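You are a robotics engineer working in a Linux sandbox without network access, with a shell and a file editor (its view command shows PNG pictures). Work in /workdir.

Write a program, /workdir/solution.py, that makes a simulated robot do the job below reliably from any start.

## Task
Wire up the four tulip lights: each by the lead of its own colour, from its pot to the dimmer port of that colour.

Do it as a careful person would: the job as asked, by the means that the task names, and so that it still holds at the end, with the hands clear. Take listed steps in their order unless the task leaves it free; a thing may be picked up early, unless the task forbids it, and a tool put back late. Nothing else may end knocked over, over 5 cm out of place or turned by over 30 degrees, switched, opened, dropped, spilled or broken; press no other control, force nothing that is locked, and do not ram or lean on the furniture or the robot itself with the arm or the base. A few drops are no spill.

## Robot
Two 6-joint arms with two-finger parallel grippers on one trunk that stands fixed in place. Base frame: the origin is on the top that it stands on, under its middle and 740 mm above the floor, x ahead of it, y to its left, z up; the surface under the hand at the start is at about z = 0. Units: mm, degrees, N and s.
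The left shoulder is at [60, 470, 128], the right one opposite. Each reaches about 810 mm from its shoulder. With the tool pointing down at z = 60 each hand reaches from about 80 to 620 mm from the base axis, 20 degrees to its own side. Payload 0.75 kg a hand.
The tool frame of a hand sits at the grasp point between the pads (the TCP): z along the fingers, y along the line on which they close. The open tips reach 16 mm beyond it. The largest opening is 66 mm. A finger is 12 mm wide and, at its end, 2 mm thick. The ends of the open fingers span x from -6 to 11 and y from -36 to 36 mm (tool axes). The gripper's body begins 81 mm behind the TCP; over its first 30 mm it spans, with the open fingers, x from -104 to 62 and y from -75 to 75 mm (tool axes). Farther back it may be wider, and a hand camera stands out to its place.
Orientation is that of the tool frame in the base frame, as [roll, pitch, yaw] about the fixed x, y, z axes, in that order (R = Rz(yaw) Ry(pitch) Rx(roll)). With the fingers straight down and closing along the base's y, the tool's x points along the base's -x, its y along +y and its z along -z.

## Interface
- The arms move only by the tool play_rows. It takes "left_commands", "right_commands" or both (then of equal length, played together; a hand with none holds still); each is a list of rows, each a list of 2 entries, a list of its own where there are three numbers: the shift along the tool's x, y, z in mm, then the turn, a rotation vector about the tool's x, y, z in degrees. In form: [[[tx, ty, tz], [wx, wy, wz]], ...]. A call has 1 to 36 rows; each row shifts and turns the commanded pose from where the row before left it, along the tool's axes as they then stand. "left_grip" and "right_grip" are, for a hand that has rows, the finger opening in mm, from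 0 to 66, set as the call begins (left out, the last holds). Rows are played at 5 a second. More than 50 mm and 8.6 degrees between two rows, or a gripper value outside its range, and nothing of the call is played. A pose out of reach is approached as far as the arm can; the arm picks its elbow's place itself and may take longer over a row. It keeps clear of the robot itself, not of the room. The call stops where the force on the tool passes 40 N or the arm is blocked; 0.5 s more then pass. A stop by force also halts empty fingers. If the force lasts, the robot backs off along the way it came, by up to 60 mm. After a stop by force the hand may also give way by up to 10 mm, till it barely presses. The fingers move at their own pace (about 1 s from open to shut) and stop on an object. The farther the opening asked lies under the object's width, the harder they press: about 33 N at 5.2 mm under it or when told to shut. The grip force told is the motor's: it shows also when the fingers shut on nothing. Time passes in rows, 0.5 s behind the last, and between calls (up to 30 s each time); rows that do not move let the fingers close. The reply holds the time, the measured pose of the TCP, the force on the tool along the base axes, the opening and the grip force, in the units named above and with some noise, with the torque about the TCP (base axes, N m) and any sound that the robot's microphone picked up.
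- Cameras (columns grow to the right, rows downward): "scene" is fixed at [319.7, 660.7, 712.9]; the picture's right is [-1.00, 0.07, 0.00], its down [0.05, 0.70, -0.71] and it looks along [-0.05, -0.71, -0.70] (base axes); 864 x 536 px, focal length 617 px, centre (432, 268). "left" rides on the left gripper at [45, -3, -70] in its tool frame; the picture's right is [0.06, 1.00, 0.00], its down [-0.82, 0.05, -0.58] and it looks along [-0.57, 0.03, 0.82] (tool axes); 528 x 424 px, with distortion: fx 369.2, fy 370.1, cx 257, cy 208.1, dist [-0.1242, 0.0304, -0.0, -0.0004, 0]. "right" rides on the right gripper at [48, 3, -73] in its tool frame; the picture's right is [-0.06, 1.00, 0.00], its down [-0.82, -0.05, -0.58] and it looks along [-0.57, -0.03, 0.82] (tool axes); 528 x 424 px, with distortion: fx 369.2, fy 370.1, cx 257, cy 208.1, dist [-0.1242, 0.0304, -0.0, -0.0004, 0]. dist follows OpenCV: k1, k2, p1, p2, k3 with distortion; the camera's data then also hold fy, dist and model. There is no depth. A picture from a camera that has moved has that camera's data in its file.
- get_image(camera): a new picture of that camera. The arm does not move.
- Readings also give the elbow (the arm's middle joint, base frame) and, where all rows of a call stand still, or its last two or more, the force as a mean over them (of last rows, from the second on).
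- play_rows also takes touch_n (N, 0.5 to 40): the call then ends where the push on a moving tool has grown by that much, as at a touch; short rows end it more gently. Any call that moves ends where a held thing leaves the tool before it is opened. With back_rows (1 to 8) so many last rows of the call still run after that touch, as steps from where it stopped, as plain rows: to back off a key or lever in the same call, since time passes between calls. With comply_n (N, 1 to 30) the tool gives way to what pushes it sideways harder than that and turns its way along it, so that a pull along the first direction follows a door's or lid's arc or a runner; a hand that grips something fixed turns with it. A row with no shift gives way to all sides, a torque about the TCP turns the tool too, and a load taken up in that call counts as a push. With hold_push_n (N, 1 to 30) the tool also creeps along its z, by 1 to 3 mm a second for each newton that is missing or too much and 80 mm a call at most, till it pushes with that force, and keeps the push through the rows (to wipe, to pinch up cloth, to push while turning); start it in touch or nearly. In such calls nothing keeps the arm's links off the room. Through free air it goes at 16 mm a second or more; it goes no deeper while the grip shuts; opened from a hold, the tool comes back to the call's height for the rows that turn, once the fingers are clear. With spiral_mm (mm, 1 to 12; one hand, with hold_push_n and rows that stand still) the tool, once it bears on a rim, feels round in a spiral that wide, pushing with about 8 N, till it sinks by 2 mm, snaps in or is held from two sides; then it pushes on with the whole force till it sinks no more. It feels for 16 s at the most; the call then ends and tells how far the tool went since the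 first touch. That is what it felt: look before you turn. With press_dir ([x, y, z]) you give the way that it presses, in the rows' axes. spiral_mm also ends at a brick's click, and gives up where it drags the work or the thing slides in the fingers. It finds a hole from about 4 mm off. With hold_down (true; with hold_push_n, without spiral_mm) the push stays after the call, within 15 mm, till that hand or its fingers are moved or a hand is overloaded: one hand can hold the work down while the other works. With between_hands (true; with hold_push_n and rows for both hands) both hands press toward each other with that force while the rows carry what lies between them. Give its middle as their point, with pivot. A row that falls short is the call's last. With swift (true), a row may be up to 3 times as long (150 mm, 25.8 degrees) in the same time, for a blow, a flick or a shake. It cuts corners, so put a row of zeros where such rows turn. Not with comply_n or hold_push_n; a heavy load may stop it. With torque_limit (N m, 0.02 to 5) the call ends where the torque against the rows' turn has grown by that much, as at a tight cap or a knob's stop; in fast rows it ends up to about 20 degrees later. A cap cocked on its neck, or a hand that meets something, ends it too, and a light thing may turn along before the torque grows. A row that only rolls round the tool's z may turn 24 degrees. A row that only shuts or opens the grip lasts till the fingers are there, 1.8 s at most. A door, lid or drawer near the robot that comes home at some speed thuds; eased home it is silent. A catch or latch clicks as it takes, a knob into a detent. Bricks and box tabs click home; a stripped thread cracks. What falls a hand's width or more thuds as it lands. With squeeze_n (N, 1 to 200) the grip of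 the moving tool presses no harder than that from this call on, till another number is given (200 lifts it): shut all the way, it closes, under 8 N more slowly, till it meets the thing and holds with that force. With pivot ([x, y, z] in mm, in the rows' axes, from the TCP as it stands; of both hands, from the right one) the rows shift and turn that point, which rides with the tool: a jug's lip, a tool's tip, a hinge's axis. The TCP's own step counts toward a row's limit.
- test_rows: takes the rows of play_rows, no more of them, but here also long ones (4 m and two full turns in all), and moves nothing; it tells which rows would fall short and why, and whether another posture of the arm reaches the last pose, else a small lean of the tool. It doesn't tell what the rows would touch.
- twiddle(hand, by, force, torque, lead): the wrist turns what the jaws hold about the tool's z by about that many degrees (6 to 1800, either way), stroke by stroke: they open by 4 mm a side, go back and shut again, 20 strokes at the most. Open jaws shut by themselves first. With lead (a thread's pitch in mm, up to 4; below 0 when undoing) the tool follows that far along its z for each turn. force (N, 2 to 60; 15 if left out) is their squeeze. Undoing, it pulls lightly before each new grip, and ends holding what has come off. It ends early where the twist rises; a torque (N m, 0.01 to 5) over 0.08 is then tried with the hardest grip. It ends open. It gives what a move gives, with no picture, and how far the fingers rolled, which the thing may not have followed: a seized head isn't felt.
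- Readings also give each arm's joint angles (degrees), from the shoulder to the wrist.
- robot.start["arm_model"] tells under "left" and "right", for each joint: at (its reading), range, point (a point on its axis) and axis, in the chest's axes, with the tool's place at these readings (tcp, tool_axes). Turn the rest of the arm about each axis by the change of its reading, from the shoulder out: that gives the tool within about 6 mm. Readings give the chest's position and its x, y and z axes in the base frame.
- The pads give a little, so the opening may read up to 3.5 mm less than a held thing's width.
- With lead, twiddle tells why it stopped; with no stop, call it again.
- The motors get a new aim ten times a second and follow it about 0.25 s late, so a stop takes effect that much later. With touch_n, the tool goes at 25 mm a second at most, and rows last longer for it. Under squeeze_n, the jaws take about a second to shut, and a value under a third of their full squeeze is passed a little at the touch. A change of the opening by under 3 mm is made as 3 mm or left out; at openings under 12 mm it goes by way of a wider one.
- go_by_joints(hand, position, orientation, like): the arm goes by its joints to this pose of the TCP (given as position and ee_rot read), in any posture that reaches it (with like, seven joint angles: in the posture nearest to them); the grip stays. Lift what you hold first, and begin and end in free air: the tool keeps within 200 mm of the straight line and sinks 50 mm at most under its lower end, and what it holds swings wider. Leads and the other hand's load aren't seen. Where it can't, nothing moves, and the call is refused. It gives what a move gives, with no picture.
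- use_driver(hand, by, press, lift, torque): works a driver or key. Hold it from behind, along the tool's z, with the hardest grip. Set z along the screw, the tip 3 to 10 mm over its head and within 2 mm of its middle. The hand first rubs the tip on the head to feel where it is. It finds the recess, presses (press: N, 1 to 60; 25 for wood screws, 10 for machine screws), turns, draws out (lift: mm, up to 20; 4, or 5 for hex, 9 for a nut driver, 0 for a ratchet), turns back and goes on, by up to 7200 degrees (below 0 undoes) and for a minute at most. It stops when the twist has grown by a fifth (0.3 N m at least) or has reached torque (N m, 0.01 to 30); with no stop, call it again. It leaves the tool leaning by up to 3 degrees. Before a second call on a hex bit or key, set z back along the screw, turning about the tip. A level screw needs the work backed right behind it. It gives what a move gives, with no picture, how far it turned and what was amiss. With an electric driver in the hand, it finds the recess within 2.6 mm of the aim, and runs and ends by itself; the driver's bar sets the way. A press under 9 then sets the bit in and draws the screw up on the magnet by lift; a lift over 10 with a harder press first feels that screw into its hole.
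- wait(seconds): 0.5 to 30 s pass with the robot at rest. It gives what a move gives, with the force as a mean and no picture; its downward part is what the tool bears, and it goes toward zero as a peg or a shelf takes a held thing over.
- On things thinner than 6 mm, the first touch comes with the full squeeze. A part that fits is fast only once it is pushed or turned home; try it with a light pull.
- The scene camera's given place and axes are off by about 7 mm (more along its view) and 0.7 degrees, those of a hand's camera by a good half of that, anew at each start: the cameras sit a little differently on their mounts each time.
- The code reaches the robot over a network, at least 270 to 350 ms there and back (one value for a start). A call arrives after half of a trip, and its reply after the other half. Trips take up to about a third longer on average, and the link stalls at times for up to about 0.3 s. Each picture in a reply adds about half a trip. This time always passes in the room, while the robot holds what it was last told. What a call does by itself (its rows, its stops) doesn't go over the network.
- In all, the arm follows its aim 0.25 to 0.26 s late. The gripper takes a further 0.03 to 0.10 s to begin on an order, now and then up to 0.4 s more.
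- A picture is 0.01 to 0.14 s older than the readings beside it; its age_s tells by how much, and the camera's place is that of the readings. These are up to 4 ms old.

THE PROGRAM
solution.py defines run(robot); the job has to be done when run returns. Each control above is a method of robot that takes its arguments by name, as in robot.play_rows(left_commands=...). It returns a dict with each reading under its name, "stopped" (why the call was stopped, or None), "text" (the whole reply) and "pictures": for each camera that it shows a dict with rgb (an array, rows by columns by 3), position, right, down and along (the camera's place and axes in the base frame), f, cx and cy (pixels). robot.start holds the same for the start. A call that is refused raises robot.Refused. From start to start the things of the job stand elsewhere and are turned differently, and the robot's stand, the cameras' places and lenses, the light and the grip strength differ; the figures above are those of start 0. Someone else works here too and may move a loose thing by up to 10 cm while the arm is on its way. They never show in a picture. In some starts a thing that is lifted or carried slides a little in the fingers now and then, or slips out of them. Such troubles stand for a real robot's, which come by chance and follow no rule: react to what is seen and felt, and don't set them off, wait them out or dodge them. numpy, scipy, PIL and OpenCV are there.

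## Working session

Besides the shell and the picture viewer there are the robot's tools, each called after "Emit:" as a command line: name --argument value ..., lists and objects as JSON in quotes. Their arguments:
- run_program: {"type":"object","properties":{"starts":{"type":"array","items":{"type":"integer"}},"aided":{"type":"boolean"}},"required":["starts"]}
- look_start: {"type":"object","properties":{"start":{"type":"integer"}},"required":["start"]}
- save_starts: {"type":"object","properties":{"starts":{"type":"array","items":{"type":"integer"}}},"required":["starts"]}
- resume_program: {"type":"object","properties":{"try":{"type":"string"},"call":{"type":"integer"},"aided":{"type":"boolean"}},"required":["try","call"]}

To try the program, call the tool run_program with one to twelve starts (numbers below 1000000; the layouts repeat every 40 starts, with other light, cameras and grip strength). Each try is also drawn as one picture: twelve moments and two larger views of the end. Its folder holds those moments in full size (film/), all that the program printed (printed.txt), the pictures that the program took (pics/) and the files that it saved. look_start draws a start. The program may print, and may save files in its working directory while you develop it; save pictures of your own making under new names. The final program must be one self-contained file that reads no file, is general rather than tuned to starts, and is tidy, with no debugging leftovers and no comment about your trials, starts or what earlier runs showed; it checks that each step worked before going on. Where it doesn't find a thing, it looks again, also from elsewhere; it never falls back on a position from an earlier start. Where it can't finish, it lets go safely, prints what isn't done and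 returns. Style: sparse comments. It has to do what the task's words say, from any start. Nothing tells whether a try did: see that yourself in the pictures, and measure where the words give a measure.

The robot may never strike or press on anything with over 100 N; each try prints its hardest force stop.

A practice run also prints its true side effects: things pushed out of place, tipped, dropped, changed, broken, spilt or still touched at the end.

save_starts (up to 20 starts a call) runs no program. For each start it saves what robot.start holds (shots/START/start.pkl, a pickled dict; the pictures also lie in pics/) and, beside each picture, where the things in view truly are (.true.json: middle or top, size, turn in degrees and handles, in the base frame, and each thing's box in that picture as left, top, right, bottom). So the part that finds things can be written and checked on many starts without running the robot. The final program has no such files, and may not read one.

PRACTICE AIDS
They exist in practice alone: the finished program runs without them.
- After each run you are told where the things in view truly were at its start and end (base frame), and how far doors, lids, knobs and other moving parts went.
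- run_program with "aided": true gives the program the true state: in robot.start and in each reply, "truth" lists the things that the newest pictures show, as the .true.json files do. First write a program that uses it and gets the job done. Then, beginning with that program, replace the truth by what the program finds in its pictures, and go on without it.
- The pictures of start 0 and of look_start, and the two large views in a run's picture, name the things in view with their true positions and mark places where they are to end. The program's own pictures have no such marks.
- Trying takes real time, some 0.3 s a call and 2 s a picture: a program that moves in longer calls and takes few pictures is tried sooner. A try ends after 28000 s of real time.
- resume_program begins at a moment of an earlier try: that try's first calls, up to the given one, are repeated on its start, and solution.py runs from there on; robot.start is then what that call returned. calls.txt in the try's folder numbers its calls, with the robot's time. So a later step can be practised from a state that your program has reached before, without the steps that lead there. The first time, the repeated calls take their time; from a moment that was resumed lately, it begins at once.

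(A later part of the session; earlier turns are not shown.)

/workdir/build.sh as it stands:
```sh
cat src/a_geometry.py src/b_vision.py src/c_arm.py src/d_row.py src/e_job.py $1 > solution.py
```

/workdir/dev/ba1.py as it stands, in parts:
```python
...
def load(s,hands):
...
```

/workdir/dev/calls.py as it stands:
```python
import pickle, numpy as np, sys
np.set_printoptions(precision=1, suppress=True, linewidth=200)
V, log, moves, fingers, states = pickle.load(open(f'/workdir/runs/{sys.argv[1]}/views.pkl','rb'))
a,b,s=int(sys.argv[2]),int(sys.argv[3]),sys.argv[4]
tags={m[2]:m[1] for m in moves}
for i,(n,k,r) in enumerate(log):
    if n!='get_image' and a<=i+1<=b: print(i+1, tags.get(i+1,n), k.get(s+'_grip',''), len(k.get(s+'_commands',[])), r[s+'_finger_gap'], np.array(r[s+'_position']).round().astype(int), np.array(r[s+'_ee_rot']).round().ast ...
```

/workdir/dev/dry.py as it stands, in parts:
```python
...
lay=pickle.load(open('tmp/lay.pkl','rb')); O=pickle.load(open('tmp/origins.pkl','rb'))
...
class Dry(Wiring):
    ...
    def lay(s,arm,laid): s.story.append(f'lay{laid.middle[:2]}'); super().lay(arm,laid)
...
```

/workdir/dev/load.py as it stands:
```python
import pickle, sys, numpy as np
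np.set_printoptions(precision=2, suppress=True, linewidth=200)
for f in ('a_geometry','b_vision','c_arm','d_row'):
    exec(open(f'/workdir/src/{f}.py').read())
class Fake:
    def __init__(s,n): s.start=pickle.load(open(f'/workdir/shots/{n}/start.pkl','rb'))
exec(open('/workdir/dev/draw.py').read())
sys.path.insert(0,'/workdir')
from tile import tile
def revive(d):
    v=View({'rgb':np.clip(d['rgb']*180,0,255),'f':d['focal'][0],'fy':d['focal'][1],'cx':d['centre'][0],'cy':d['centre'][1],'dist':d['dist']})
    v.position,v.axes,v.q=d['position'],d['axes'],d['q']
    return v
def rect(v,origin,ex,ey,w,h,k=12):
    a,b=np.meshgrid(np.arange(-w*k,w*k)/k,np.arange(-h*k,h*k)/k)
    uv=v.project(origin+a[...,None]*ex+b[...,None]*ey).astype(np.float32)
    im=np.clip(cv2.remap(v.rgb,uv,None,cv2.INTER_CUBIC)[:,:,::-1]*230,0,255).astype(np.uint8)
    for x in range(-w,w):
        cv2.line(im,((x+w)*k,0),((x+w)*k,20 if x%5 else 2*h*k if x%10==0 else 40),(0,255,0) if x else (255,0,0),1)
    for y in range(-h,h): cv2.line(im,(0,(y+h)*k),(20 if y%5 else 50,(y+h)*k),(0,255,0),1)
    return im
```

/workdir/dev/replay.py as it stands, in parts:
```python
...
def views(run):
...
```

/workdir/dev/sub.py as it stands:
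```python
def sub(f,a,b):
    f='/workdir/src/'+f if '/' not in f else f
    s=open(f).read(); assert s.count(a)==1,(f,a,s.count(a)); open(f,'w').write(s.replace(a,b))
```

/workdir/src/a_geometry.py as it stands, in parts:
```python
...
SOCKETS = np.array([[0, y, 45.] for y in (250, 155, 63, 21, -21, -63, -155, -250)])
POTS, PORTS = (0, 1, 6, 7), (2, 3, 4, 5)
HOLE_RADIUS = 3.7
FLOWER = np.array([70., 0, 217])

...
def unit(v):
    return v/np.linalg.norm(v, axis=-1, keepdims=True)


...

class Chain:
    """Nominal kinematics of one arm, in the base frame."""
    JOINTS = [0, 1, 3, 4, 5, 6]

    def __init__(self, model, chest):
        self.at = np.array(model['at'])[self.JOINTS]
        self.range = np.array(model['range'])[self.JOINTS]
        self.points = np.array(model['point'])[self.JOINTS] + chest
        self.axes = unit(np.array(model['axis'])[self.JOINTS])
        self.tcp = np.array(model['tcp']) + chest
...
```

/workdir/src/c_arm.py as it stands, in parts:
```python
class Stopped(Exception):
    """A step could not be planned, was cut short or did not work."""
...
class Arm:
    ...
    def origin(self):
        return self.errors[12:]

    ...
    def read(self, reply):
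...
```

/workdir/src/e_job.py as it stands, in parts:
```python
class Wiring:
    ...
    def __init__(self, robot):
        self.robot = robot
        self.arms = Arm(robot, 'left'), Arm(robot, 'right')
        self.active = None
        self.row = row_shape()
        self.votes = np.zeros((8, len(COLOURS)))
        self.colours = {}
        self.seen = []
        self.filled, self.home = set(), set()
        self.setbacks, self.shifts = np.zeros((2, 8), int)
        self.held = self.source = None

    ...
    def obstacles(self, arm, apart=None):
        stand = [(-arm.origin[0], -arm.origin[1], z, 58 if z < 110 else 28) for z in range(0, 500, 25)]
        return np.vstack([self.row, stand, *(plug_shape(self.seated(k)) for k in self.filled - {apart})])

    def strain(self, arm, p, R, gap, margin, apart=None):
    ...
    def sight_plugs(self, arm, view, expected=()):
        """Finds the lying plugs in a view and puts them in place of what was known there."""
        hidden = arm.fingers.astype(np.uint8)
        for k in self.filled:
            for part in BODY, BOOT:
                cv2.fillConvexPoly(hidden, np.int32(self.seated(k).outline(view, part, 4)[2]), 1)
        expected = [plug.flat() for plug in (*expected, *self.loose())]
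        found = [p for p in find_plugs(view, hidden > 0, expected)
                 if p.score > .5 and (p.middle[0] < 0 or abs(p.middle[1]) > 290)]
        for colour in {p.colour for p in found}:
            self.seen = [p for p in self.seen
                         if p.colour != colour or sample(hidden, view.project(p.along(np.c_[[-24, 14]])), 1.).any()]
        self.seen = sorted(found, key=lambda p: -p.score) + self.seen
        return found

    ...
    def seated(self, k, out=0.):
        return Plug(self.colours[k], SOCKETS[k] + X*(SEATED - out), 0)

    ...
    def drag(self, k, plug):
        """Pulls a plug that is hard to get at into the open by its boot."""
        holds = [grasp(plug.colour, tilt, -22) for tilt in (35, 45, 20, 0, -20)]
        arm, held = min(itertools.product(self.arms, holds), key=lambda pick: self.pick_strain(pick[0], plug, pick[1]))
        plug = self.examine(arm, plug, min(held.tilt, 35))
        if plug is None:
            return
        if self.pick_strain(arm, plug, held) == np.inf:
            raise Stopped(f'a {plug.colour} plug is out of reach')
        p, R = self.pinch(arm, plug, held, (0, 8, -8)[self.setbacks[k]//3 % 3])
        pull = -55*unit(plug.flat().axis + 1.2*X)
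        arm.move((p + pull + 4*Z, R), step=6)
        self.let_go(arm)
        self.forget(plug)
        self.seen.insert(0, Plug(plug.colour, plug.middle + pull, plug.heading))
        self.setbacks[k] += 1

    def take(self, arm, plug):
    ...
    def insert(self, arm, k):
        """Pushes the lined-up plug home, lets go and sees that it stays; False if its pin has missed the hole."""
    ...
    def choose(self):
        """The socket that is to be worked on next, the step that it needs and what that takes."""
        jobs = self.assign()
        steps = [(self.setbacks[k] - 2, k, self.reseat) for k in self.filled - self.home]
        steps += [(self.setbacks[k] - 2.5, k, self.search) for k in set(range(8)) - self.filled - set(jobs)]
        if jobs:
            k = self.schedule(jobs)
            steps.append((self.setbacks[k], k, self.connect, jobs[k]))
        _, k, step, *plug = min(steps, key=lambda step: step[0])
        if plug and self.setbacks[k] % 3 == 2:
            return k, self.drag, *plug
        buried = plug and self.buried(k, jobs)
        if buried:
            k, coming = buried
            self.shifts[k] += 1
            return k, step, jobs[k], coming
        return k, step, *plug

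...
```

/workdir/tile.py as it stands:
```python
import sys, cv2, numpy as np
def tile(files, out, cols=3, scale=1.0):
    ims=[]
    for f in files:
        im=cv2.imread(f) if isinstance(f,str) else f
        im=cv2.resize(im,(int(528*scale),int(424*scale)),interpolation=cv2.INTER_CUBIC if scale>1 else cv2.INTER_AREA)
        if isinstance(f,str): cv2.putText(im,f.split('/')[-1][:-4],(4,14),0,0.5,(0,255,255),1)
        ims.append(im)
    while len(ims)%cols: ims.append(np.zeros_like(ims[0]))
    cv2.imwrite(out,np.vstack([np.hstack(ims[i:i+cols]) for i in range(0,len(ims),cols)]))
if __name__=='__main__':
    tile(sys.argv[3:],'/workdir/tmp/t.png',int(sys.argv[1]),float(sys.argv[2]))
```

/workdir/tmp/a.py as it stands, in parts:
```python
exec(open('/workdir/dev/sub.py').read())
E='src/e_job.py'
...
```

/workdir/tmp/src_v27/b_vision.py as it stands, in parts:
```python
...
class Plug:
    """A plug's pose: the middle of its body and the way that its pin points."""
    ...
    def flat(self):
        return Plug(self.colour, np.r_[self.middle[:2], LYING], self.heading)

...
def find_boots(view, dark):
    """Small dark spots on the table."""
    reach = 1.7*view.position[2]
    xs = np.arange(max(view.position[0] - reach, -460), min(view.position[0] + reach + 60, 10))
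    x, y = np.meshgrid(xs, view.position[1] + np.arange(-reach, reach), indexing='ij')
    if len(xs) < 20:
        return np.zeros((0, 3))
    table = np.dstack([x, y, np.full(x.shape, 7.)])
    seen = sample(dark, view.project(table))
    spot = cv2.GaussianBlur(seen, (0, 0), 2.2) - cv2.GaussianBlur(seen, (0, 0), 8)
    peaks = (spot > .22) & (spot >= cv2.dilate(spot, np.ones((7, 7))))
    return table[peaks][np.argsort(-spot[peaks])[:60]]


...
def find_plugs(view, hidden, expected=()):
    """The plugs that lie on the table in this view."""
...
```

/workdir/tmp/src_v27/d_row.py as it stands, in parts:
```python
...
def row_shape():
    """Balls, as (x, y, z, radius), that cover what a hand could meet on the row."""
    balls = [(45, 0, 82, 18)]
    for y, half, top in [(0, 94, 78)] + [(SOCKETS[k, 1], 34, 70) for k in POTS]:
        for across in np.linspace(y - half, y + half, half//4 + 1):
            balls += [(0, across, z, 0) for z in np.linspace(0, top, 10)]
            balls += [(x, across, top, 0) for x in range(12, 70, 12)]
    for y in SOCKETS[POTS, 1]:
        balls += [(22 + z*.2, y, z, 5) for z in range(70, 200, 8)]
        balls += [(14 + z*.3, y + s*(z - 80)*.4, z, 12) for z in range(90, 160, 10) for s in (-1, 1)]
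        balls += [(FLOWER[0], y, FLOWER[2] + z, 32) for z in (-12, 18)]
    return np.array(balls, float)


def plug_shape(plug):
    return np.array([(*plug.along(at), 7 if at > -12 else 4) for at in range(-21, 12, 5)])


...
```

```bash
cd /workdir && python3 -c "
import pickle, numpy as np
L=pickle.load(open('tmp/lay.pkl','rb'))
print(type(L)); 
k=list(L)[0] if isinstance(L,dict) else 0
print(k, L[k])
"; sed -n 1,60p dev/dry.py; ls shots | head -50
```

```text
<class 'dict'>
0 [('red', np.float64(422.0), np.float64(304.0), -12.0), ('red', np.float64(406.0), np.float64(234.0), -12.0), ('white', np.float64(426.0), np.float64(187.0), -2.0), ('white', np.float64(424.0), np.float64(116.0), -2.0), ('yellow', np.float64(359.0), np.float64(-28.0), -22.0), ('yellow', np.float64(331.0), np.float64(-94.0), -22.0), ('blue', np.float64(298.0), np.float64(-153.0), -15.0), ('blue', np.float64(279.0), np.float64(-222.0), -15.0)]
import sys,time
exec(open('/workdir/dev/load.py').read()); exec(open('/workdir/src/e_job.py').read())
lay=pickle.load(open('tmp/lay.pkl','rb')); O=pickle.load(open('tmp/origins.pkl','rb'))
try: O.update(pickle.load(open('tmp/true_origins.pkl','rb')))
except Exception: pass
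COL={0: 'red', 1: 'white', 2: 'yellow', 3: 'red', 4: 'blue', 5: 'white', 6: 'yellow', 7: 'blue'}
class DArm(Arm):
    def play(s,aims,grip=None,**k):
        s.q=s.aim=aims[-1]; s.rows=getattr(s,'rows',0)+len(aims)
        if grip is not None: s.gap=grip or 12.5
    def follow(s,path,grip=None): s.play(path,grip)
    def look(s): return True
    def anchor(s,a): pass
class Dry(Wiring):
    def __init__(s,n,plugs):
        super().__init__(Fake(n)); s.arms=DArm(s.robot,'left'),DArm(s.robot,'right'); s.o=O[n]; s.seen=plugs; s.story=[]
    def prepare(s):
        s.colours=COL
        for a in s.arms: a.move((s.PARK*[1,a.sign,1],attitude(0,0)))
        for a in s.arms:
            s.use(a); g=a.sign
            a.move((s.HUB*[1,g,1],attitude(0,0))); [a.move((np.array([x,y-20,z]),attitude(0,5))) for x,y,z in ((215, 0, 200), (265, 0, 150), (265, g*70, 150), (215, g*70, 140), (275, -g*20, 120), (200, 0, 130))[:1+5*(n==0)]]; a.errors[12:]=s.o
            for i,(t,d,tilt,h) in enumerate((((-90, g*70, 0), 300, 0, -g*5), ((0, g*40, 45), 200, 30, 0), ((20, g*200, 100), 330, 30, 0),((-90, g*260, 0), 300, 0, -g*12), ((0, g*200, 45), 200, 28, g*8))):
                if not s.look_at(a,np.array(t,float),d,tilt,h): s.story.append(f'noview{a.side[0]}{i}')
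    def examine(s,arm,plug,tilt):
        if not s.look_at(arm,plug.middle,150,tilt,plug.heading): raise Stopped('no close view')
        return plug
    def search(s,k): raise Stopped('lost')
    def feel(s,arm,view=None): return s.held.placed(*arm.pose())
    def survey(s,arm,y):
        if s.loose() and not s.look_at(arm,np.array([-90,y,0]),280,0): s.story.append('nosurvey')
    def insert(s,arm,k):
        arm.move(s.held.carried(s.seated(k).middle,0,s.best_lean(arm,k,s.held)[1])); s.filled.add(k); s.let_go(arm); s.home.add(k); return True
    def sight_seated(s,view,k): return s.seated(k)
    def lay(s,arm,laid): s.story.append(f'lay{laid.middle[:2]}'); super().lay(arm,laid)
    def connect(s,k,plug,coming=()):
        under=sum(s.hindrance(s.ends(c), plug) for c in COLOURS)
        if under>8: s.story.append(f'under{k}:{under:.0f}')
        if coming: s.story.append(f'shift{k}{plug.middle[:2].round()}')
        m=[p for p in s.lying(plug.colour) if p is not plug]
        if m and k in PORTS and not coming: s.story.append(f'P{k}')
        try: super().connect(k,plug,coming)
        except Stopped as e:
            if str(e)!='lost': s.story.append(f'{k}:{e}')
            raise
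find_mouth=lambda *a: None
rng=np.random.default_rng(int(sys.argv[2]) if len(sys.argv)>2 else 0)
for n in (map(int,sys.argv[3:]) if len(sys.argv)>3 else range(40)):
    t=time.time()
    P=[Plug(c,np.array([x,y,7])-O[n],h,score=1) for c,x,y,h in lay[n]]
    for p in P:
        p.middle[0]=min(p.middle[0],-24)
        if sys.argv[1]=='wild' and rng.random()<.4:
            p.middle[:2]+=rng.uniform(-70,70,2); p.middle[0]=np.clip(p.middle[0],-230,-35); p.heading=rng.uniform(-180,180)
    job=Dry(n,P); keep=[f'{p.colour[0]}{p.middle[:2].round()}{p.heading:.0f}' for p in P]
    TROUBLE=(Stopped,)
    try: job.work(); job.use(None)
    except Stopped as e: job.story.append(f'CRASH {e}')
    if len(job.home)<8 or [x for x in job.story if x[0]!='P']: print(n,O[n][:2],len(job.home),f'{time.time()-t:.0f}s',job.story, [k for k in keep if any(k[0]==COL[j][0] for j in set(range(8))-job.home)])
0
1
10
11
12
13
14
15
16
17
18
19
2
20
21
22
23
24
25
26
27
28
29
3
30
31
32
33
34
35
36
37
38
39
4
5
6
7
8
9
```

```bash
cd /workdir && python3 tile.py 3 1 runs/028_start11/v010_* runs/028_start11/v011_* runs/028_start11/v012_* runs/028_start11/v075_* runs/028_start11/v076_* runs/028_start11/v089_* && python3 - <<'E'
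import pickle, numpy as np
L=pickle.load(open('tmp/lay.pkl','rb')); O=pickle.load(open('tmp/origins.pkl','rb'))
try: T=pickle.load(open('tmp/true_origins.pkl','rb')); O.update(T); print(list(T))
except Exception as e: print(e)
for n in range(40):
    P=[(c[0],round(x-O[n][0]),round(y-O[n][1]),round(h)) for c,x,y,h in L[n] if x-O[n][0]>-30]
    if P: print(n,O[n][:2].round(),P)
E
```

```text
[0, 1, 3, 25, 27]
0 [450.  30.] [('r', -28, 274, -12), ('w', -24, 157, -2), ('w', -26, 86, -2)]
4 [398.  32.] [('y', -18, 44, -33)]
11 [463. -30.] [('b', -14, -193, -21)]
14 [344. -79.] [('y', -25, -111, 2)]
16 [403. -26.] [('y', -27, -109, 24)]
18 [ 341. -117.] [('r', -3, 298, -24)]
20 [391.  22.] [('b', -26, -201, -18)]
26 [374.  11.] [('w', -28, -10, 3), ('b', 4, -221, -37)]
27 [ 350. -120.] [('y', -25, -79, -26)]
31 [450.  10.] [('b', -26, -151, -20)]
34 [387. -68.] [('b', -27, -253, 1), ('b', -26, -325, 1)]
35 [447.  47.] [('w', -2, 189, -19), ('w', -25, 121, -19)]
```

View /workdir/tmp/t.png

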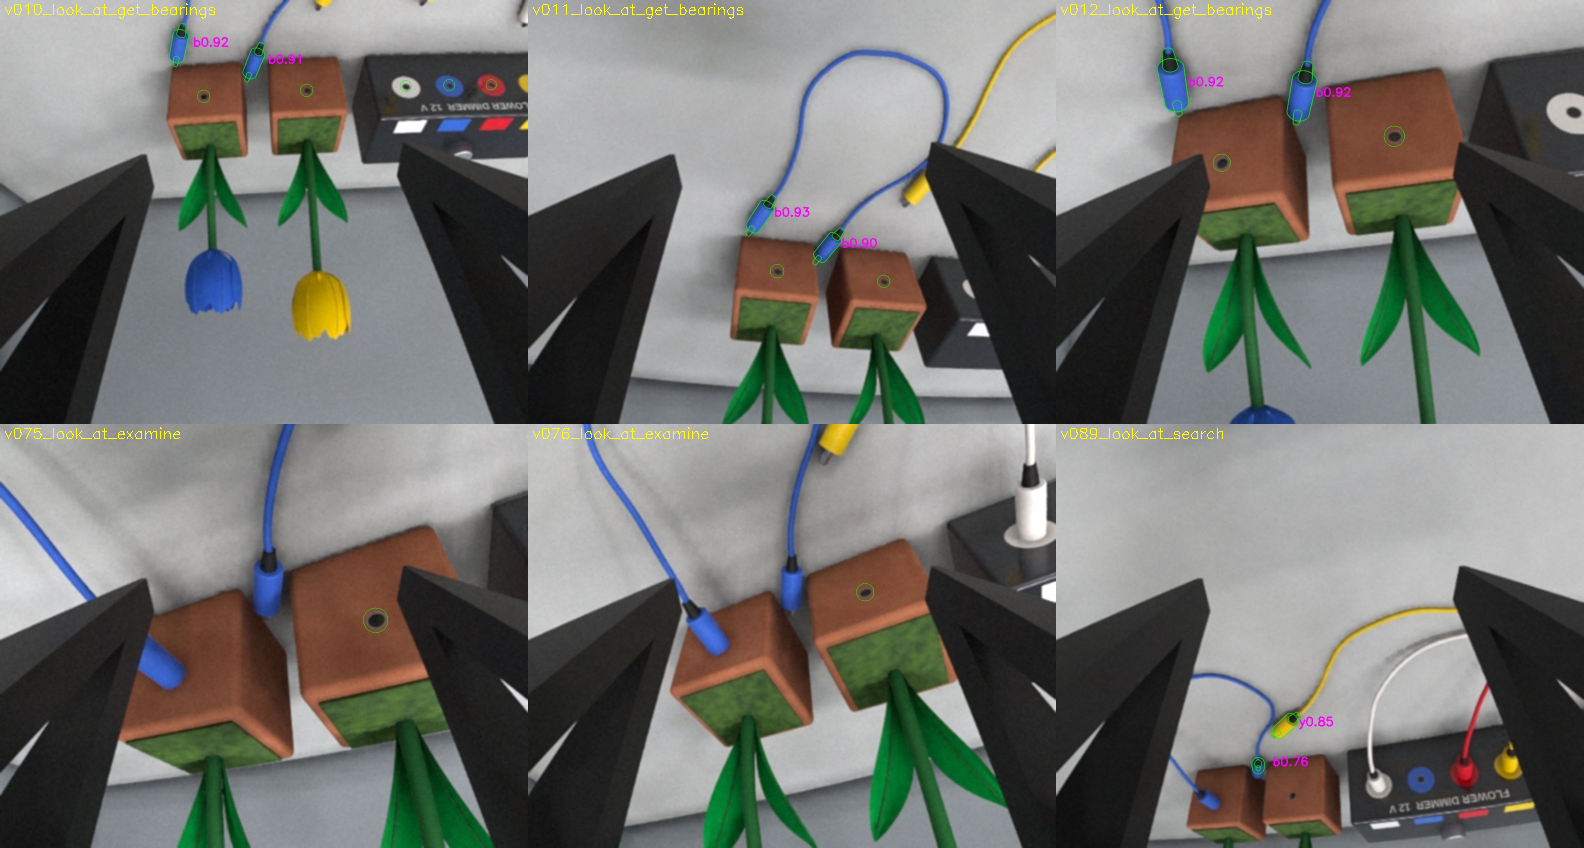

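```bash
cd /workdir && grep -n '>>' runs/028_start11/log.txt | cut -c1-170 | head -20; python3 - <<'E'
import pickle, numpy as np
np.set_printoptions(precision=1, suppress=True, linewidth=200)
V, log, moves, fingers, states = pickle.load(open('/workdir/runs/028_start11/views.pkl','rb'))
for i,(name,k,r) in enumerate(log):
    if 'out of reach' in r.get('text',''):
        side='left' if 'left_commands' in k else 'right'
        print(i+1, side, r[side+'_position'], r[side+'_ee_rot'], r[side+'_joint angles'], r[side+'_elbow'])
        print('   ', [l for l in r['text'].split('\n') if 'reach' in l])
        m=[m for m in moves if m[2]==i+1]
E
python3 dev/calls.py 028_start11 296 300 right | cut -c1-220
```

```text
49:   >> 63 heard: snap
82:   >> 102 heard: snap
119:   >> 155 heard: snap
151:   >> 195 heard: snap
153:   >> 196 stopped in row 3 (left hand): the force on the tool passed its limit at 40 N (the readings are from after the 
181:   >> 230 stopped in row 3 (left hand): the force on the tool passed its limit at 40 N (the readings are from after the 
184:   >> 232 heard: snap
215:   >> 272 heard: snap
238:   >> 298 right hand out of reach, approached as far as the arm can: row 18 (row 18: the arm would meet the robot's body
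288:   >> 367 heard: snap
317:   >> 416 right hand out of reach, approached as far as the arm can: row 19 (row 19: the arm would meet the robot's body
404:   >> 577 right hand out of reach, approached as far as the arm can: row 18 (row 18: the arm would meet the robot's body
448:   >> 660 right hand out of reach, approached as far as the arm can: row 18 (row 18: the arm would meet the robot's body
578:   >> 899 right hand out of reach, approached as far as the arm can: row 18 (row 18: the arm would meet the robot's body
622:   >> 982 right hand out of reach, approached as far as the arm can: row 18 (row 18: the arm would meet the robot's body
666:   >> 1065 right hand out of reach, approached as far as the arm can: row 18 (row 18: the arm would meet the robot's body
710:   >> 1148 right hand out of reach, approached as far as the arm can: row 18 (row 18: the arm would meet the robot's body
298 right [16.7, -379.7, 133.9] [-175.8, 24.8, -157.5] [150.3, -39.1, 0.0, 145.3, -16.6, 92.8, 130.6] [184.0, -541.0, 398.0]
    ["right hand out of reach, approached as far as the arm can: row 18 (row 18: the arm would meet the robot's body; short by 8.0 mm and 1.0 degrees)"]
416 right [17.6, -381.5, 137.5] [-176.9, 24.9, -157.6] [151.9, -40.5, 0.0, 145.3, -16.9, 93.8, 131.7] [192.0, -539.9, 394.9]
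    ["right hand out of reach, approached as far as the arm can: row 19 (row 19: the arm would meet the robot's body; short by 10.0 mm and 3.0 degrees)"]
577 right [18.6, -379.2, 133.8] [-176.2, 24.5, -157.3] [149.9, -39.9, 0.0, 145.6, -16.8, 92.6, 130.0] [187.0, -543.8, 396.1]
    ["right hand out of reach, approached as far as the arm can: row 18 (row 18: the arm would meet the robot's body; short by 7.0 mm and 1.0 degrees)"]
660 right [17.7, -379.5, 133.1] [-176.3, 24.0, -157.6] [149.7, -40.0, 0.0, 145.7, -16.5, 92.3, 130.0] [187.1, -544.0, 396.1]
    ["right hand out of reach, approached as far as the arm can: row 18 (row 18: the arm would meet the robot's body; short by 7.0 mm and 1.0 degrees)"]
899 right [18.2, -380.1, 134.0] [-176.3, 24.2, -157.2] [150.1, -40.3, 0.0, 145.6, -16.7, 92.7, 129.9] [189.0, -544.3, 395.0]
    ["right hand out of reach, approached as far as the arm can: row 18 (row 18: the arm would meet the robot's body; short by 5.0 mm and 1.0 degrees)"]
982 right [16.7, -381.8, 136.0] [-176.6, 24.5, -157.4] [151.5, -40.2, 0.0, 145.4, -16.5, 93.3, 131.4] [190.0, -540.9, 396.0]
    ["right hand out of reach, approached as far as the arm can: row 18 (row 18: the arm would meet the robot's body; short by 4.0 mm and 1.0 degrees)"]
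1065 right [18.4, -379.5, 132.2] [-175.8, 24.0, -157.2] [149.3, -39.9, 0.0, 145.8, -16.4, 92.2, 129.3] [186.1, -544.8, 396.1]
    ["right hand out of reach, approached as far as the arm can: row 18 (row 18: the arm would meet the robot's body; short by 8.0 mm and 2.0 degrees)"]
1148 right [16.9, -382.0, 135.7] [-176.1, 24.3, -157.7] [150.7, -40.0, 0.0, 145.2, -16.2, 93.4, 130.9] [188.9, -542.2, 396.0]
    ["right hand out of reach, approached as far as the arm can: row 18 (row 18: the arm would meet the robot's body; short by 7.0 mm and 1.0 degrees)"]
296 follow 66.0 7 65.7 [ 272 -225  102] [ 176   18 -161] [ -6 -10  -3] [ 53 -11 129 -10  45  39] 
298 play_rows 66.0 20 65.7 [  17 -380  134] [-176   25 -158] [-8  6  2] [150 -39 145 -17  93 131] 
299 go_by_joints  0 65.7 [  17 -380  134] [-176   25 -158] [-2  1  4] [150 -39 145 -17  93 131] 
300 go_by_joints  0 65.7 [  18 -380  134] [-176   25 -158] [-2  2  3] [150 -39 145 -17  93 131] 
```

```bash
cd /workdir && cp -r src tmp/src_v28 && python3 - <<'E'
exec(open('dev/sub.py').read())
sub('src/a_geometry.py', '''HOLE_RADIUS = 3.7
''', '''# The dimmer and the pots as (middle along y, half width, height).
BLOCKS = np.array([(0, 94, 78)] + [(SOCKETS[k, 1], 34, 70) for k in POTS])
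HOLE_RADIUS = 3.7
''')
sub('src/a_geometry.py', '''class Chain:
''', '''def on_free_table(places):
    return (places[..., 0] < 0) | (np.abs(places[..., 1:2] - BLOCKS[:, 0]) > BLOCKS[:, 1] + 2).all(-1)


class Chain:
''')
sub('src/b_vision.py', "min(view.position[0] + reach + 60, 10))", "min(view.position[0] + reach + 60, 40))")
sub('src/b_vision.py', "peaks = (spot > .22) & (spot >= cv2.dilate(spot, np.ones((7, 7))))", "peaks = (spot > .22) & (spot >= cv2.dilate(spot, np.ones((7, 7)))) & on_free_table(table)")
sub('src/d_row.py', '''    for y, half, top in [(0, 94, 78)] + [(SOCKETS[k, 1], 34, 70) for k in POTS]:
        for across in np.linspace(y - half, y + half, half//4 + 1):''', '''    for y, half, top in BLOCKS:
        for across in np.linspace(y - half, y + half, int(half/4) + 1):''')
sub('src/e_job.py', '''        found = [p for p in find_plugs(view, hidden > 0, expected)
                 if p.score > .5 and (p.middle[0] < 0 or abs(p.middle[1]) > 290)]
''', '''        found = [p for p in find_plugs(view, hidden > 0, expected) if p.score > .5 and on_free_table(p.middle)]
''')
sub('src/e_job.py', '''        stand = [(-arm.origin[0], -arm.origin[1], z, 58 if z < 110 else 28) for z in range(0, 500, 25)]
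        return np.vstack([self.row, stand, *(plug_shape(self.seated(k)) for k in self.filled - {apart})])
''', '''        plugs = [plug_shape(self.seated(k)) for k in self.filled - {apart}]
        return np.vstack([self.row, self.body - np.r_[arm.origin, 0], *plugs])
''')
sub('src/e_job.py', '''        self.row = row_shape()
''', '''        self.row, self.body = row_shape(), body_shape([arm.chain.points[1] for arm in self.arms])
''')
sub('src/d_row.py', '''def plug_shape(plug):''', '''def body_shape(shoulders):
    """Balls that cover the robot's mast and its shoulders, in the base frame."""
    mast = [(0, 0, z, 58 if z < 110 else 28) for z in range(0, 500, 25)]
    return np.array(mast + [(x, y, z, 75) for x, y, top in shoulders for z in np.arange(0, top + 80, 25)])


def plug_shape(plug):''')
sub('src/e_job.py', '''        if plug and self.setbacks[k] % 3 == 2:
''', '''        if plug and (self.setbacks[k] % 3 == 2 or plug[0].middle[0] > -12):
''')
E
grep -n "keep = {k: v for k, v in job" dev/hooks.py; python3 -c "
import pickle,numpy as np
for n in (0,5,11,20):
    s=pickle.load(open(f'shots/{n}/start.pkl','rb')); print(np.array(s['arm_model']['right']['point'])[:2]+s['chest position'], s['arm_model']['right']['range'])
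"; sh build.sh dev/hooks.py; time python3 dev/dry.py plain
```

```text
79:    keep = {k: v for k, v in job.__dict__.items() if k not in ('robot', 'arms', 'active', 'row')}
[[  60.  -470.2   79.8]
 [  60.  -470.2  127.8]] [[-175.0, 175.0], [-104.0, 70.0], [0.0, 0.0], [2.0, 178.0], [-175.0, 175.0], [-105.0, 126.0], [-175.0, 175.0]]
[[  59.9 -470.1   80. ]
 [  59.9 -470.1  128. ]] [[-175.0, 175.0], [-104.0, 70.0], [0.0, 0.0], [2.0, 178.0], [-175.0, 175.0], [-105.0, 126.0], [-175.0, 175.0]]
[[  60.  -470.    80.1]
 [  60.  -470.   128.1]] [[-175.0, 175.0], [-104.0, 70.0], [0.0, 0.0], [2.0, 178.0], [-175.0, 175.0], [-105.0, 126.0], [-175.0, 175.0]]
[[  59.9 -470.2   79.9]
 [  59.9 -470.2  127.9]] [[-175.0, 175.0], [-104.0, 70.0], [0.0, 0.0], [2.0, 178.0], [-175.0, 175.0], [-105.0, 126.0], [-175.0, 175.0]]
0 [450.  30.] 8 4s ['shift2[-91. -58.]', 'lay[-90. -20.]'] []
2 [405. -46.] 8 4s ['shift4[-144. -151.]', 'lay[-110. -120.]', 'P5'] []
3 [450.  30.] 8 7s ['shift2[-124.  -12.]', 'lay[-90. -40.]', 'P4', 'shift7[ -68. -166.]', 'lay[ -70. -180.]', 'under2:17'] []
6 [470. -60.] 8 2s ['under6:16'] []
7 [432. -23.] 8 2s ['P5', 'under2:9', 'P3'] []
8 [403. -37.] 8 4s ['shift2[-81. -52.]', 'lay[-90. -20.]'] []
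10 [465. -41.] 8 2s ['P5', 'under2:16'] []
14 [344. -79.] 8 2s ['P2', 'under4:20'] []
15 [485.  -3.] 8 5s ['shift5[-158.   38.]', 'lay[-170.   40.]'] []
21 [363.  26.] 8 4s ['shift4[-161. -144.]', 'lay[-150. -120.]', 'P5'] []
27 [ 350. -120.] 8 2s ['under4:46', 'under5:11'] []
28 [ 431. -106.] 8 5s ['shift5[-167.   52.]', 'lay[-110.    0.]'] []
31 [450.  10.] 8 5s ['shift6[-95. -30.]', 'lay[-130.  -80.]', 'P4'] []
36 [404. -29.] 8 5s ['shift3[-132.  167.]', 'lay[-170.  200.]', 'P2', 'P4'] []
37 [407. -59.] 8 4s ['P5', 'shift4[-155. -119.]', 'lay[-130.  -80.]'] []
38 [394.  47.] 8 5s ['shift0[-180.  135.]', 'lay[-170.  160.]'] []
39 [391. -83.] 8 2s ['P2', 'P5', 'under4:9', 'P4'] []
real	1m46.711s
user	1m46.405s
sys	0m0.086s
```

```bash
cd /workdir && python3 - <<'E'
exec(open('dev/sub.py').read())
sub('src/e_job.py', '''        if plug and (self.setbacks[k] % 3 == 2 or plug[0].middle[0] > -12):
''', '''        if plug and (self.setbacks[k] > 3*self.drags[k] + 1 or plug[0].middle[0] > -12):
            self.drags[k] += 1
''')
sub('src/e_job.py', "self.setbacks, self.shifts = np.zeros((2, 8), int)", "self.setbacks, self.shifts, self.drags = np.zeros((3, 8), int)")
sub('src/e_job.py', '''(0, 8, -8)[self.setbacks[k]//3 % 3])
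        pull = -55*unit(plug.flat().axis + 1.2*X)
''', '''(-8, 0, 8)[self.drags[k] % 3])
        if arm.gap < 2.5:
            raise Stopped(f'the boot of a {plug.colour} plug was missed')
        pull = -55*unit(plug.flat().axis + 1.2*X)
''')
sub('src/e_job.py', '''        self.seen.insert(0, Plug(plug.colour, plug.middle + pull, plug.heading))
        self.setbacks[k] += 1
''', '''        self.seen.insert(0, Plug(plug.colour, plug.middle + pull, plug.heading))
''')
sub('dev/hooks.py', "('robot', 'arms', 'active', 'row')", "('robot', 'arms', 'active', 'row', 'body')")
E
sh build.sh dev/hooks.py; python3 dev/dry.py plain 0 11
```

```text
(no output)
```

Emit:
run_program --starts '[11]' --aided true

```text
start 11: the program ran to its end; ended at 695 s after 397 calls; force stops 1, the hardest at 40 N; side effects: none; picture: runs/029_start11/film.png
truly, at the start (base frame, mm): red lead middle [231.0, 220.0, 3.0]; red plug middle [343.0, 243.0, 7.0], turned -96.0 degrees; red plug middle [335.0, 172.0, 7.0], turned -96.0 degrees; white lead middle [284.0, 40.0, 4.0]; white plug middle [391.0, 105.0, 7.0], turned -69.0 degrees; white plug middle [390.0, 23.0, 7.0], turned -80.0 degrees; yellow lead middle [268.0, -77.0, 3.0]; yellow plug middle [369.0, -71.0, 7.0], turned -111.0 degrees; yellow plug middle [371.0, -158.0, 7.0], turned -112.0 degrees; blue lead middle [335.0, -216.0, 3.0]; blue plug middle [449.0, -223.0, 7.0], turned -111.0 degrees; blue plug middle [422.0, -290.0, 7.0], turned -112.0 degrees
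truly, at the end (base frame, mm): red lead middle [340.0, 116.0, 20.0]; red plug middle [436.0, 230.0, 45.0], turned -90.0 degrees; red plug middle [436.0, 1.0, 45.0], turned -90.0 degrees; white lead middle [338.0, 25.0, 19.0]; white plug middle [436.0, 135.0, 45.0], turned -90.0 degrees; white plug middle [435.0, -82.0, 45.0], turned -91.0 degrees; yellow lead middle [341.0, -57.0, 16.0]; yellow plug middle [435.0, 43.0, 45.0], turned -90.0 degrees; yellow plug middle [436.0, -175.0, 45.0], turned -90.0 degrees; blue lead middle [340.0, -155.0, 20.0]; blue plug middle [436.0, -41.0, 45.0], turned -90.0 degrees; blue plug middle [436.0, -269.0, 45.0], turned -91.0 degrees
home 8 grip 34.0 | c1 L F18 | c2 L F22 | c5 under5 R F22 x5:-14.8 | c0 L F18 | c3 L F22 | c7 R nomouth F30 | d4 | c4 R F18 | c6 R F26 | inspect x5:-14.9
```

Emit:
run_program --starts '[5,9,26,35,18,14,16,17]' --aided true

```text
start 5: the program ran to its end; ended at 653 s after 372 calls; force stops 0; side effects: none; picture: runs/030_start5/film.png
truly, at the start (base frame, mm): red lead middle [238.0, 208.0, 3.0]; red plug middle [353.0, 201.0, 7.0], turned -112.0 degrees; red plug middle [326.0, 135.0, 7.0], turned -112.0 degrees; white lead middle [194.0, 66.0, 3.0]; white plug middle [309.0, 62.0, 7.0], turned -110.0 degrees; white plug middle [285.0, -5.0, 7.0], turned -110.0 degrees; yellow lead middle [233.0, -75.0, 3.0]; yellow plug middle [345.0, -99.0, 7.0], turned -120.0 degrees; yellow plug middle [309.0, -161.0, 7.0], turned -120.0 degrees; blue lead middle [143.0, -287.0, 3.0]; blue plug middle [219.0, -201.0, 7.0], turned -60.0 degrees; blue plug middle [255.0, -263.0, 7.0], turned -60.0 degrees
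truly, at the end (base frame, mm): red lead middle [289.0, 114.0, 22.0]; red plug middle [385.0, 230.0, 45.0], turned -89.0 degrees; red plug middle [386.0, 1.0, 45.0], turned -91.0 degrees; white lead middle [289.0, 29.0, 19.0]; white plug middle [386.0, 135.0, 45.0], turned -90.0 degrees; white plug middle [386.0, -83.0, 45.0], turned -90.0 degrees; yellow lead middle [289.0, -65.0, 20.0]; yellow plug middle [386.0, 43.0, 45.0], turned -89.0 degrees; yellow plug middle [386.0, -175.0, 45.0], turned -90.0 degrees; blue lead middle [290.0, -155.0, 21.0]; blue plug middle [385.0, -41.0, 46.0], turned -90.0 degrees; blue plug middle [386.0, -270.0, 45.0], turned -90.0 degrees
home 8 grip 33.8 | c3 L F18 search | c1 L F18 | c2 L F26 | c0 L F10 | c5 under7 R F14 | c6 R F14 | c7 R24 F22 | c4 R24 F14 | inspect

start 9: the program ran to its end; ended at 887 s after 491 calls; force stops 1, the hardest at 40 N; side effects: none; picture: runs/030_start9/film.png
truly, at the start (base frame, mm): red lead middle [213.0, 255.0, 3.0]; red plug middle [326.0, 264.0, 7.0], turned -103.0 degrees; red plug middle [310.0, 194.0, 7.0], turned -103.0 degrees; white lead middle [210.0, 21.0, 3.0]; white plug middle [319.0, 57.0, 7.0], turned -90.0 degrees; white plug middle [319.0, -15.0, 7.0], turned -90.0 degrees; yellow lead middle [225.0, -51.0, 4.0]; yellow plug middle [340.0, -59.0, 7.0], turned -113.0 degrees; yellow plug middle [311.0, -126.0, 7.0], turned -113.0 degrees; blue lead middle [156.0, -183.0, 3.0]; blue plug middle [270.0, -176.0, 7.0], turned -105.0 degrees; blue plug middle [252.0, -245.0, 7.0], turned -105.0 degrees
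truly, at the end (base frame, mm): red lead middle [303.0, 83.0, 26.0]; red plug middle [385.0, 229.0, 45.0], turned -89.0 degrees; red plug middle [385.0, 1.0, 44.0], turned -90.0 degrees; white lead middle [302.0, 10.0, 22.0]; white plug middle [386.0, 135.0, 45.0], turned -90.0 degrees; white plug middle [386.0, -83.0, 45.0], turned -90.0 degrees; yellow lead middle [292.0, -68.0, 15.0]; yellow plug middle [385.0, 43.0, 45.0], turned -90.0 degrees; yellow plug middle [386.0, -175.0, 45.0], turned -90.0 degrees; blue lead middle [290.0, -162.0, 20.0]; blue plug middle [386.0, -41.0, 45.0], turned -90.0 degrees; blue plug middle [386.0, -270.0, 45.0], turned -90.0 degrees
home 8 grip 34.0 | c1 L F22 | c2 L F22 | c5 under144 !115:a white plug is out of reach search | c0 L F18 | c7 R F10 | c4 R F22 | c6 R F18 | c5 under109 L35 !292:a white plug was missed search | c3 L F10 | d5 under179 | c5 under66 R !363:pose is now the measured one lay | c5 R !404: not line up with its socket lay | c5 under9 R !429:get down beside a white plug search | d5 !443:t of a white plug was missed search | c5 R F10 | inspect

start 26: the program ran to its end; ended at 630 s after 359 calls; force stops 0; side effects: none; picture: runs/030_start26/film.png
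truly, at the start (base frame, mm): red lead middle [161.0, 143.0, 3.0]; red plug middle [226.0, 237.0, 7.0], turned -53.0 degrees; red plug middle [269.0, 180.0, 7.0], turned -53.0 degrees; white lead middle [235.0, 32.0, 3.0]; white plug middle [342.0, 72.0, 7.0], turned -87.0 degrees; white plug middle [346.0, 1.0, 7.0], turned -87.0 degrees; yellow lead middle [217.0, -107.0, 3.0]; yellow plug middle [332.0, -104.0, 7.0], turned -107.0 degrees; yellow plug middle [311.0, -173.0, 7.0], turned -107.0 degrees; blue lead middle [270.0, -173.0, 3.0]; blue plug middle [378.0, -210.0, 7.0], turned -127.0 degrees; blue plug middle [335.0, -267.0, 7.0], turned -127.0 degrees
truly, at the end (base frame, mm): red lead middle [290.0, 116.0, 21.0]; red plug middle [386.0, 230.0, 45.0], turned -90.0 degrees; red plug middle [386.0, 1.0, 45.0], turned -90.0 degrees; white lead middle [289.0, 27.0, 19.0]; white plug middle [386.0, 135.0, 45.0], turned -90.0 degrees; white plug middle [386.0, -83.0, 45.0], turned -90.0 degrees; yellow lead middle [291.0, -76.0, 21.0]; yellow plug middle [386.0, 43.0, 45.0], turned -90.0 degrees; yellow plug middle [386.0, -175.0, 45.0], turned -90.0 degrees; blue lead middle [293.0, -143.0, 21.0]; blue plug middle [386.0, -41.0, 45.0], turned -90.0 degrees; blue plug middle [386.0, -269.0, 45.0], turned -91.0 degrees
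home 8 grip 33.9 | c1 L F22 | c7 R F10 | c4 R F22 | c6 R F14 | c2 R lean10 F14 | c5 R F18 | c0 L F14 | c3 L F10 | inspect

start 35: the program ran to its end; ended at 645 s after 391 calls; force stops 1, the hardest at 40 N; side effects: none; picture: runs/030_start35/film.png
truly, at the start (base frame, mm): red lead middle [265.0, 233.0, 3.0]; red plug middle [338.0, 321.0, 7.0], turned -58.0 degrees; red plug middle [376.0, 261.0, 7.0], turned -58.0 degrees; white lead middle [339.0, 176.0, 3.0]; white plug middle [445.0, 236.0, 7.0], turned -109.0 degrees; white plug middle [422.0, 168.0, 7.0], turned -109.0 degrees; yellow lead middle [227.0, -43.0, 3.0]; yellow plug middle [353.0, -40.0, 7.0], turned -97.0 degrees; yellow plug middle [312.0, -97.0, 7.0], turned -104.0 degrees; blue lead middle [268.0, -188.0, 3.0]; blue plug middle [384.0, -195.0, 7.0], turned -108.0 degrees; blue plug middle [359.0, -246.0, 7.0], turned -109.0 degrees
truly, at the end (base frame, mm): red lead middle [340.0, 165.0, 20.0]; red plug middle [436.0, 280.0, 45.0], turned -89.0 degrees; red plug middle [436.0, 51.0, 45.0], turned -90.0 degrees; white lead middle [343.0, 56.0, 22.0]; white plug middle [436.0, 185.0, 45.0], turned -90.0 degrees; white plug middle [435.0, -32.0, 45.0], turned -91.0 degrees; yellow lead middle [339.0, -18.0, 19.0]; yellow plug middle [435.0, 93.0, 45.0], turned -89.0 degrees; yellow plug middle [436.0, -125.0, 45.0], turned -91.0 degrees; blue lead middle [340.0, -105.0, 20.0]; blue plug middle [435.0, 9.0, 44.0], turned -90.0 degrees; blue plug middle [436.0, -220.0, 45.0], turned -90.0 degrees
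home 8 grip 30.8 | c6 R F18 | c2 L F22 | c5 L lean-10 F46 | c1 L F14 | c0 L F18 | c3 L F14 | c7 R F18 | c4 R lean10 F14 x4:-15.2 | inspect

start 18: the program ran to its end; ended at 1052 s after 532 calls; force stops 0; side effects: none; picture: runs/030_start18/film.png
truly, at the start (base frame, mm): red lead middle [224.0, 192.0, 3.0]; red plug middle [338.0, 181.0, 7.0], turned -114.0 degrees; red plug middle [309.0, 115.0, 7.0], turned -114.0 degrees; white lead middle [183.0, -77.0, 3.0]; white plug middle [264.0, 4.0, 7.0], turned -63.0 degrees; white plug middle [297.0, -60.0, 7.0], turned -63.0 degrees; yellow lead middle [114.0, -121.0, 4.0]; yellow plug middle [210.0, -59.0, 7.0], turned -75.0 degrees; yellow plug middle [229.0, -128.0, 7.0], turned -75.0 degrees; blue lead middle [186.0, -259.0, 3.0]; blue plug middle [287.0, -205.0, 7.0], turned -80.0 degrees; blue plug middle [299.0, -275.0, 7.0], turned -80.0 degrees
truly, at the end (base frame, mm): red lead middle [247.0, 8.0, 13.0]; red plug middle [337.0, 160.0, 7.0], turned -34.0 degrees; red plug middle [336.0, -99.0, 45.0], turned -90.0 degrees; white lead middle [239.0, -76.0, 20.0]; white plug middle [336.0, 35.0, 45.0], turned -90.0 degrees; white plug middle [336.0, -183.0, 45.0], turned -91.0 degrees; yellow lead middle [238.0, -166.0, 21.0]; yellow plug middle [336.0, -57.0, 45.0], turned -90.0 degrees; yellow plug middle [336.0, -275.0, 45.0], turned -90.0 degrees; blue lead middle [241.0, -256.0, 20.0]; blue plug middle [336.0, -141.0, 45.0], turned -90.0 degrees; blue plug middle [336.0, -370.0, 45.0], turned -90.0 degrees
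Not done: no plug is known to be home in the red pot.
home 7 grip 33.6 | c7 R F18 | c6 R F14 | c4 R F14 | c5 R F14 | c2 R F18 | c1 R F14 | c3 L lean-20 lean-20 lean-20 F14 | d0 !323:a red plug is out of reach | c0 !326:a red plug is out of reach search | c0 !339:a red plug is out of reach search | c0 !349:a red plug is out of reach search | c0 !361:a red plug is out of reach search | d0 !376:a red plug is out of reach search | c0 !386:a red plug is out of reach search | c0 !395:a red plug is out of reach search | d0 !409:a red plug is out of reach search | c0 !419:a red plug is out of reach search | c0 !428:a red plug is out of reach search | d0 !442:a red plug i

start 14: the program ran to its end; ended at 662 s after 371 calls; force stops 0; side effects: none; picture: runs/030_start14/film.png
truly, at the start (base frame, mm): red lead middle [89.0, 172.0, 3.0]; red plug middle [203.0, 182.0, 7.0], turned -103.0 degrees; red plug middle [187.0, 112.0, 7.0], turned -103.0 degrees; white lead middle [149.0, -71.0, 4.0]; white plug middle [248.0, -4.0, 7.0], turned -71.0 degrees; white plug middle [259.0, -75.0, 7.0], turned -73.0 degrees; yellow lead middle [208.0, -161.0, 3.0]; yellow plug middle [314.0, -118.0, 7.0], turned -86.0 degrees; yellow plug middle [319.0, -190.0, 7.0], turned -88.0 degrees; blue lead middle [93.0, -183.0, 3.0]; blue plug middle [211.0, -159.0, 7.0], turned -92.0 degrees; blue plug middle [190.0, -250.0, 7.0], turned -107.0 degrees
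truly, at the end (base frame, mm): red lead middle [240.0, 66.0, 21.0]; red plug middle [336.0, 180.0, 45.0], turned -90.0 degrees; red plug middle [336.0, -49.0, 46.0], turned -90.0 degrees; white lead middle [239.0, -24.0, 19.0]; white plug middle [336.0, 85.0, 45.0], turned -89.0 degrees; white plug middle [336.0, -133.0, 45.0], turned -90.0 degrees; yellow lead middle [239.0, -119.0, 19.0]; yellow plug middle [336.0, -7.0, 45.0], turned -90.0 degrees; yellow plug middle [336.0, -225.0, 45.0], turned -90.0 degrees; blue lead middle [240.0, -209.0, 21.0]; blue plug middle [336.0, -91.0, 45.0], turned -90.0 degrees; blue plug middle [336.0, -320.0, 45.0], turned -90.0 degrees
home 8 grip 27.8 | c1 L F18 | c6 R F18 | shift2 R25 lay | c5 moved | c5 R F22 | c2 R F14 | c0 L F14 | c3 L F14 | c7 R F14 | c4 under26 R F18 | inspect

start 16: the program ran to its end; ended at 770 s after 437 calls; force stops 1, the hardest at 40 N; side effects: none; picture: runs/030_start16/film.png
truly, at the start (base frame, mm): red lead middle [184.0, 156.0, 3.0]; red plug middle [270.0, 231.0, 7.0], turned -67.0 degrees; red plug middle [298.0, 165.0, 7.0], turned -67.0 degrees; white lead middle [265.0, 98.0, 3.0]; white plug middle [372.0, 159.0, 7.0], turned -100.0 degrees; white plug middle [359.0, 89.0, 7.0], turned -100.0 degrees; yellow lead middle [262.0, -147.0, 3.0]; yellow plug middle [347.0, -70.0, 7.0], turned -66.0 degrees; yellow plug middle [376.0, -135.0, 7.0], turned -66.0 degrees; blue lead middle [230.0, -278.0, 3.0]; blue plug middle [317.0, -205.0, 7.0], turned -68.0 degrees; blue plug middle [344.0, -272.0, 7.0], turned -68.0 degrees
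truly, at the end (base frame, mm): red lead middle [290.0, 115.0, 20.0]; red plug middle [385.0, 230.0, 45.0], turned -89.0 degrees; red plug middle [386.0, 1.0, 45.0], turned -90.0 degrees; white lead middle [291.0, 8.0, 20.0]; white plug middle [385.0, 135.0, 44.0], turned -89.0 degrees; white plug middle [386.0, -83.0, 45.0], turned -92.0 degrees; yellow lead middle [289.0, -67.0, 19.0]; yellow plug middle [386.0, 43.0, 45.0], turned -90.0 degrees; yellow plug middle [386.0, -175.0, 45.0], turned -90.0 degrees; blue lead middle [290.0, -156.0, 21.0]; blue plug middle [386.0, -41.0, 45.0], turned -90.0 degrees; blue plug middle [386.0, -270.0, 45.0], turned -90.0 degrees
home 8 grip 31.8 | c6 R F14 | c2 R lean10 F18 | c5 L lean-20 F26 x5:-15.5 !152:a white plug is not home | r5 x5:-15.0 F30bottomed | c1 L nomouth F14 x1:-14.9 | c0 L F26 | c3 L F18 | c7 R F14 | c4 R F18 | inspect

start 17: the program ran to its end; ended at 601 s after 349 calls; force stops 0; side effects: none; picture: runs/030_start17/film.png
truly, at the start (base frame, mm): red lead middle [213.0, 166.0, 3.0]; red plug middle [327.0, 160.0, 7.0], turned -112.0 degrees; red plug middle [301.0, 93.0, 7.0], turned -112.0 degrees; white lead middle [271.0, 18.0, 3.0]; white plug middle [366.0, 81.0, 7.0], turned -74.0 degrees; white plug middle [386.0, 12.0, 7.0], turned -74.0 degrees; yellow lead middle [271.0, -175.0, 3.0]; yellow plug middle [384.0, -155.0, 7.0], turned -98.0 degrees; yellow plug middle [374.0, -226.0, 7.0], turned -98.0 degrees; blue lead middle [273.0, -311.0, 3.0]; blue plug middle [385.0, -287.0, 7.0], turned -96.0 degrees; blue plug middle [377.0, -358.0, 7.0], turned -96.0 degrees
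truly, at the end (base frame, mm): red lead middle [339.0, 67.0, 21.0]; red plug middle [436.0, 180.0, 45.0], turned -90.0 degrees; red plug middle [435.0, -48.0, 45.0], turned -93.0 degrees; white lead middle [339.0, -23.0, 19.0]; white plug middle [436.0, 85.0, 45.0], turned -89.0 degrees; white plug middle [436.0, -133.0, 45.0], turned -90.0 degrees; yellow lead middle [339.0, -117.0, 20.0]; yellow plug middle [436.0, -7.0, 45.0], turned -90.0 degrees; yellow plug middle [436.0, -225.0, 45.0], turned -91.0 degrees; blue lead middle [340.0, -205.0, 20.0]; blue plug middle [436.0, -91.0, 45.0], turned -90.0 degrees; blue plug middle [436.0, -320.0, 45.0], turned -91.0 degrees
home 8 grip 33.7 | c1 L F10 | c5 R F14 | c6 R nomouth F10 | c2 under4 R F26 | c0 L F18 | c3 under3 L lean-20 F18 | c7 R F6 | c4 R F18 | inspect
```

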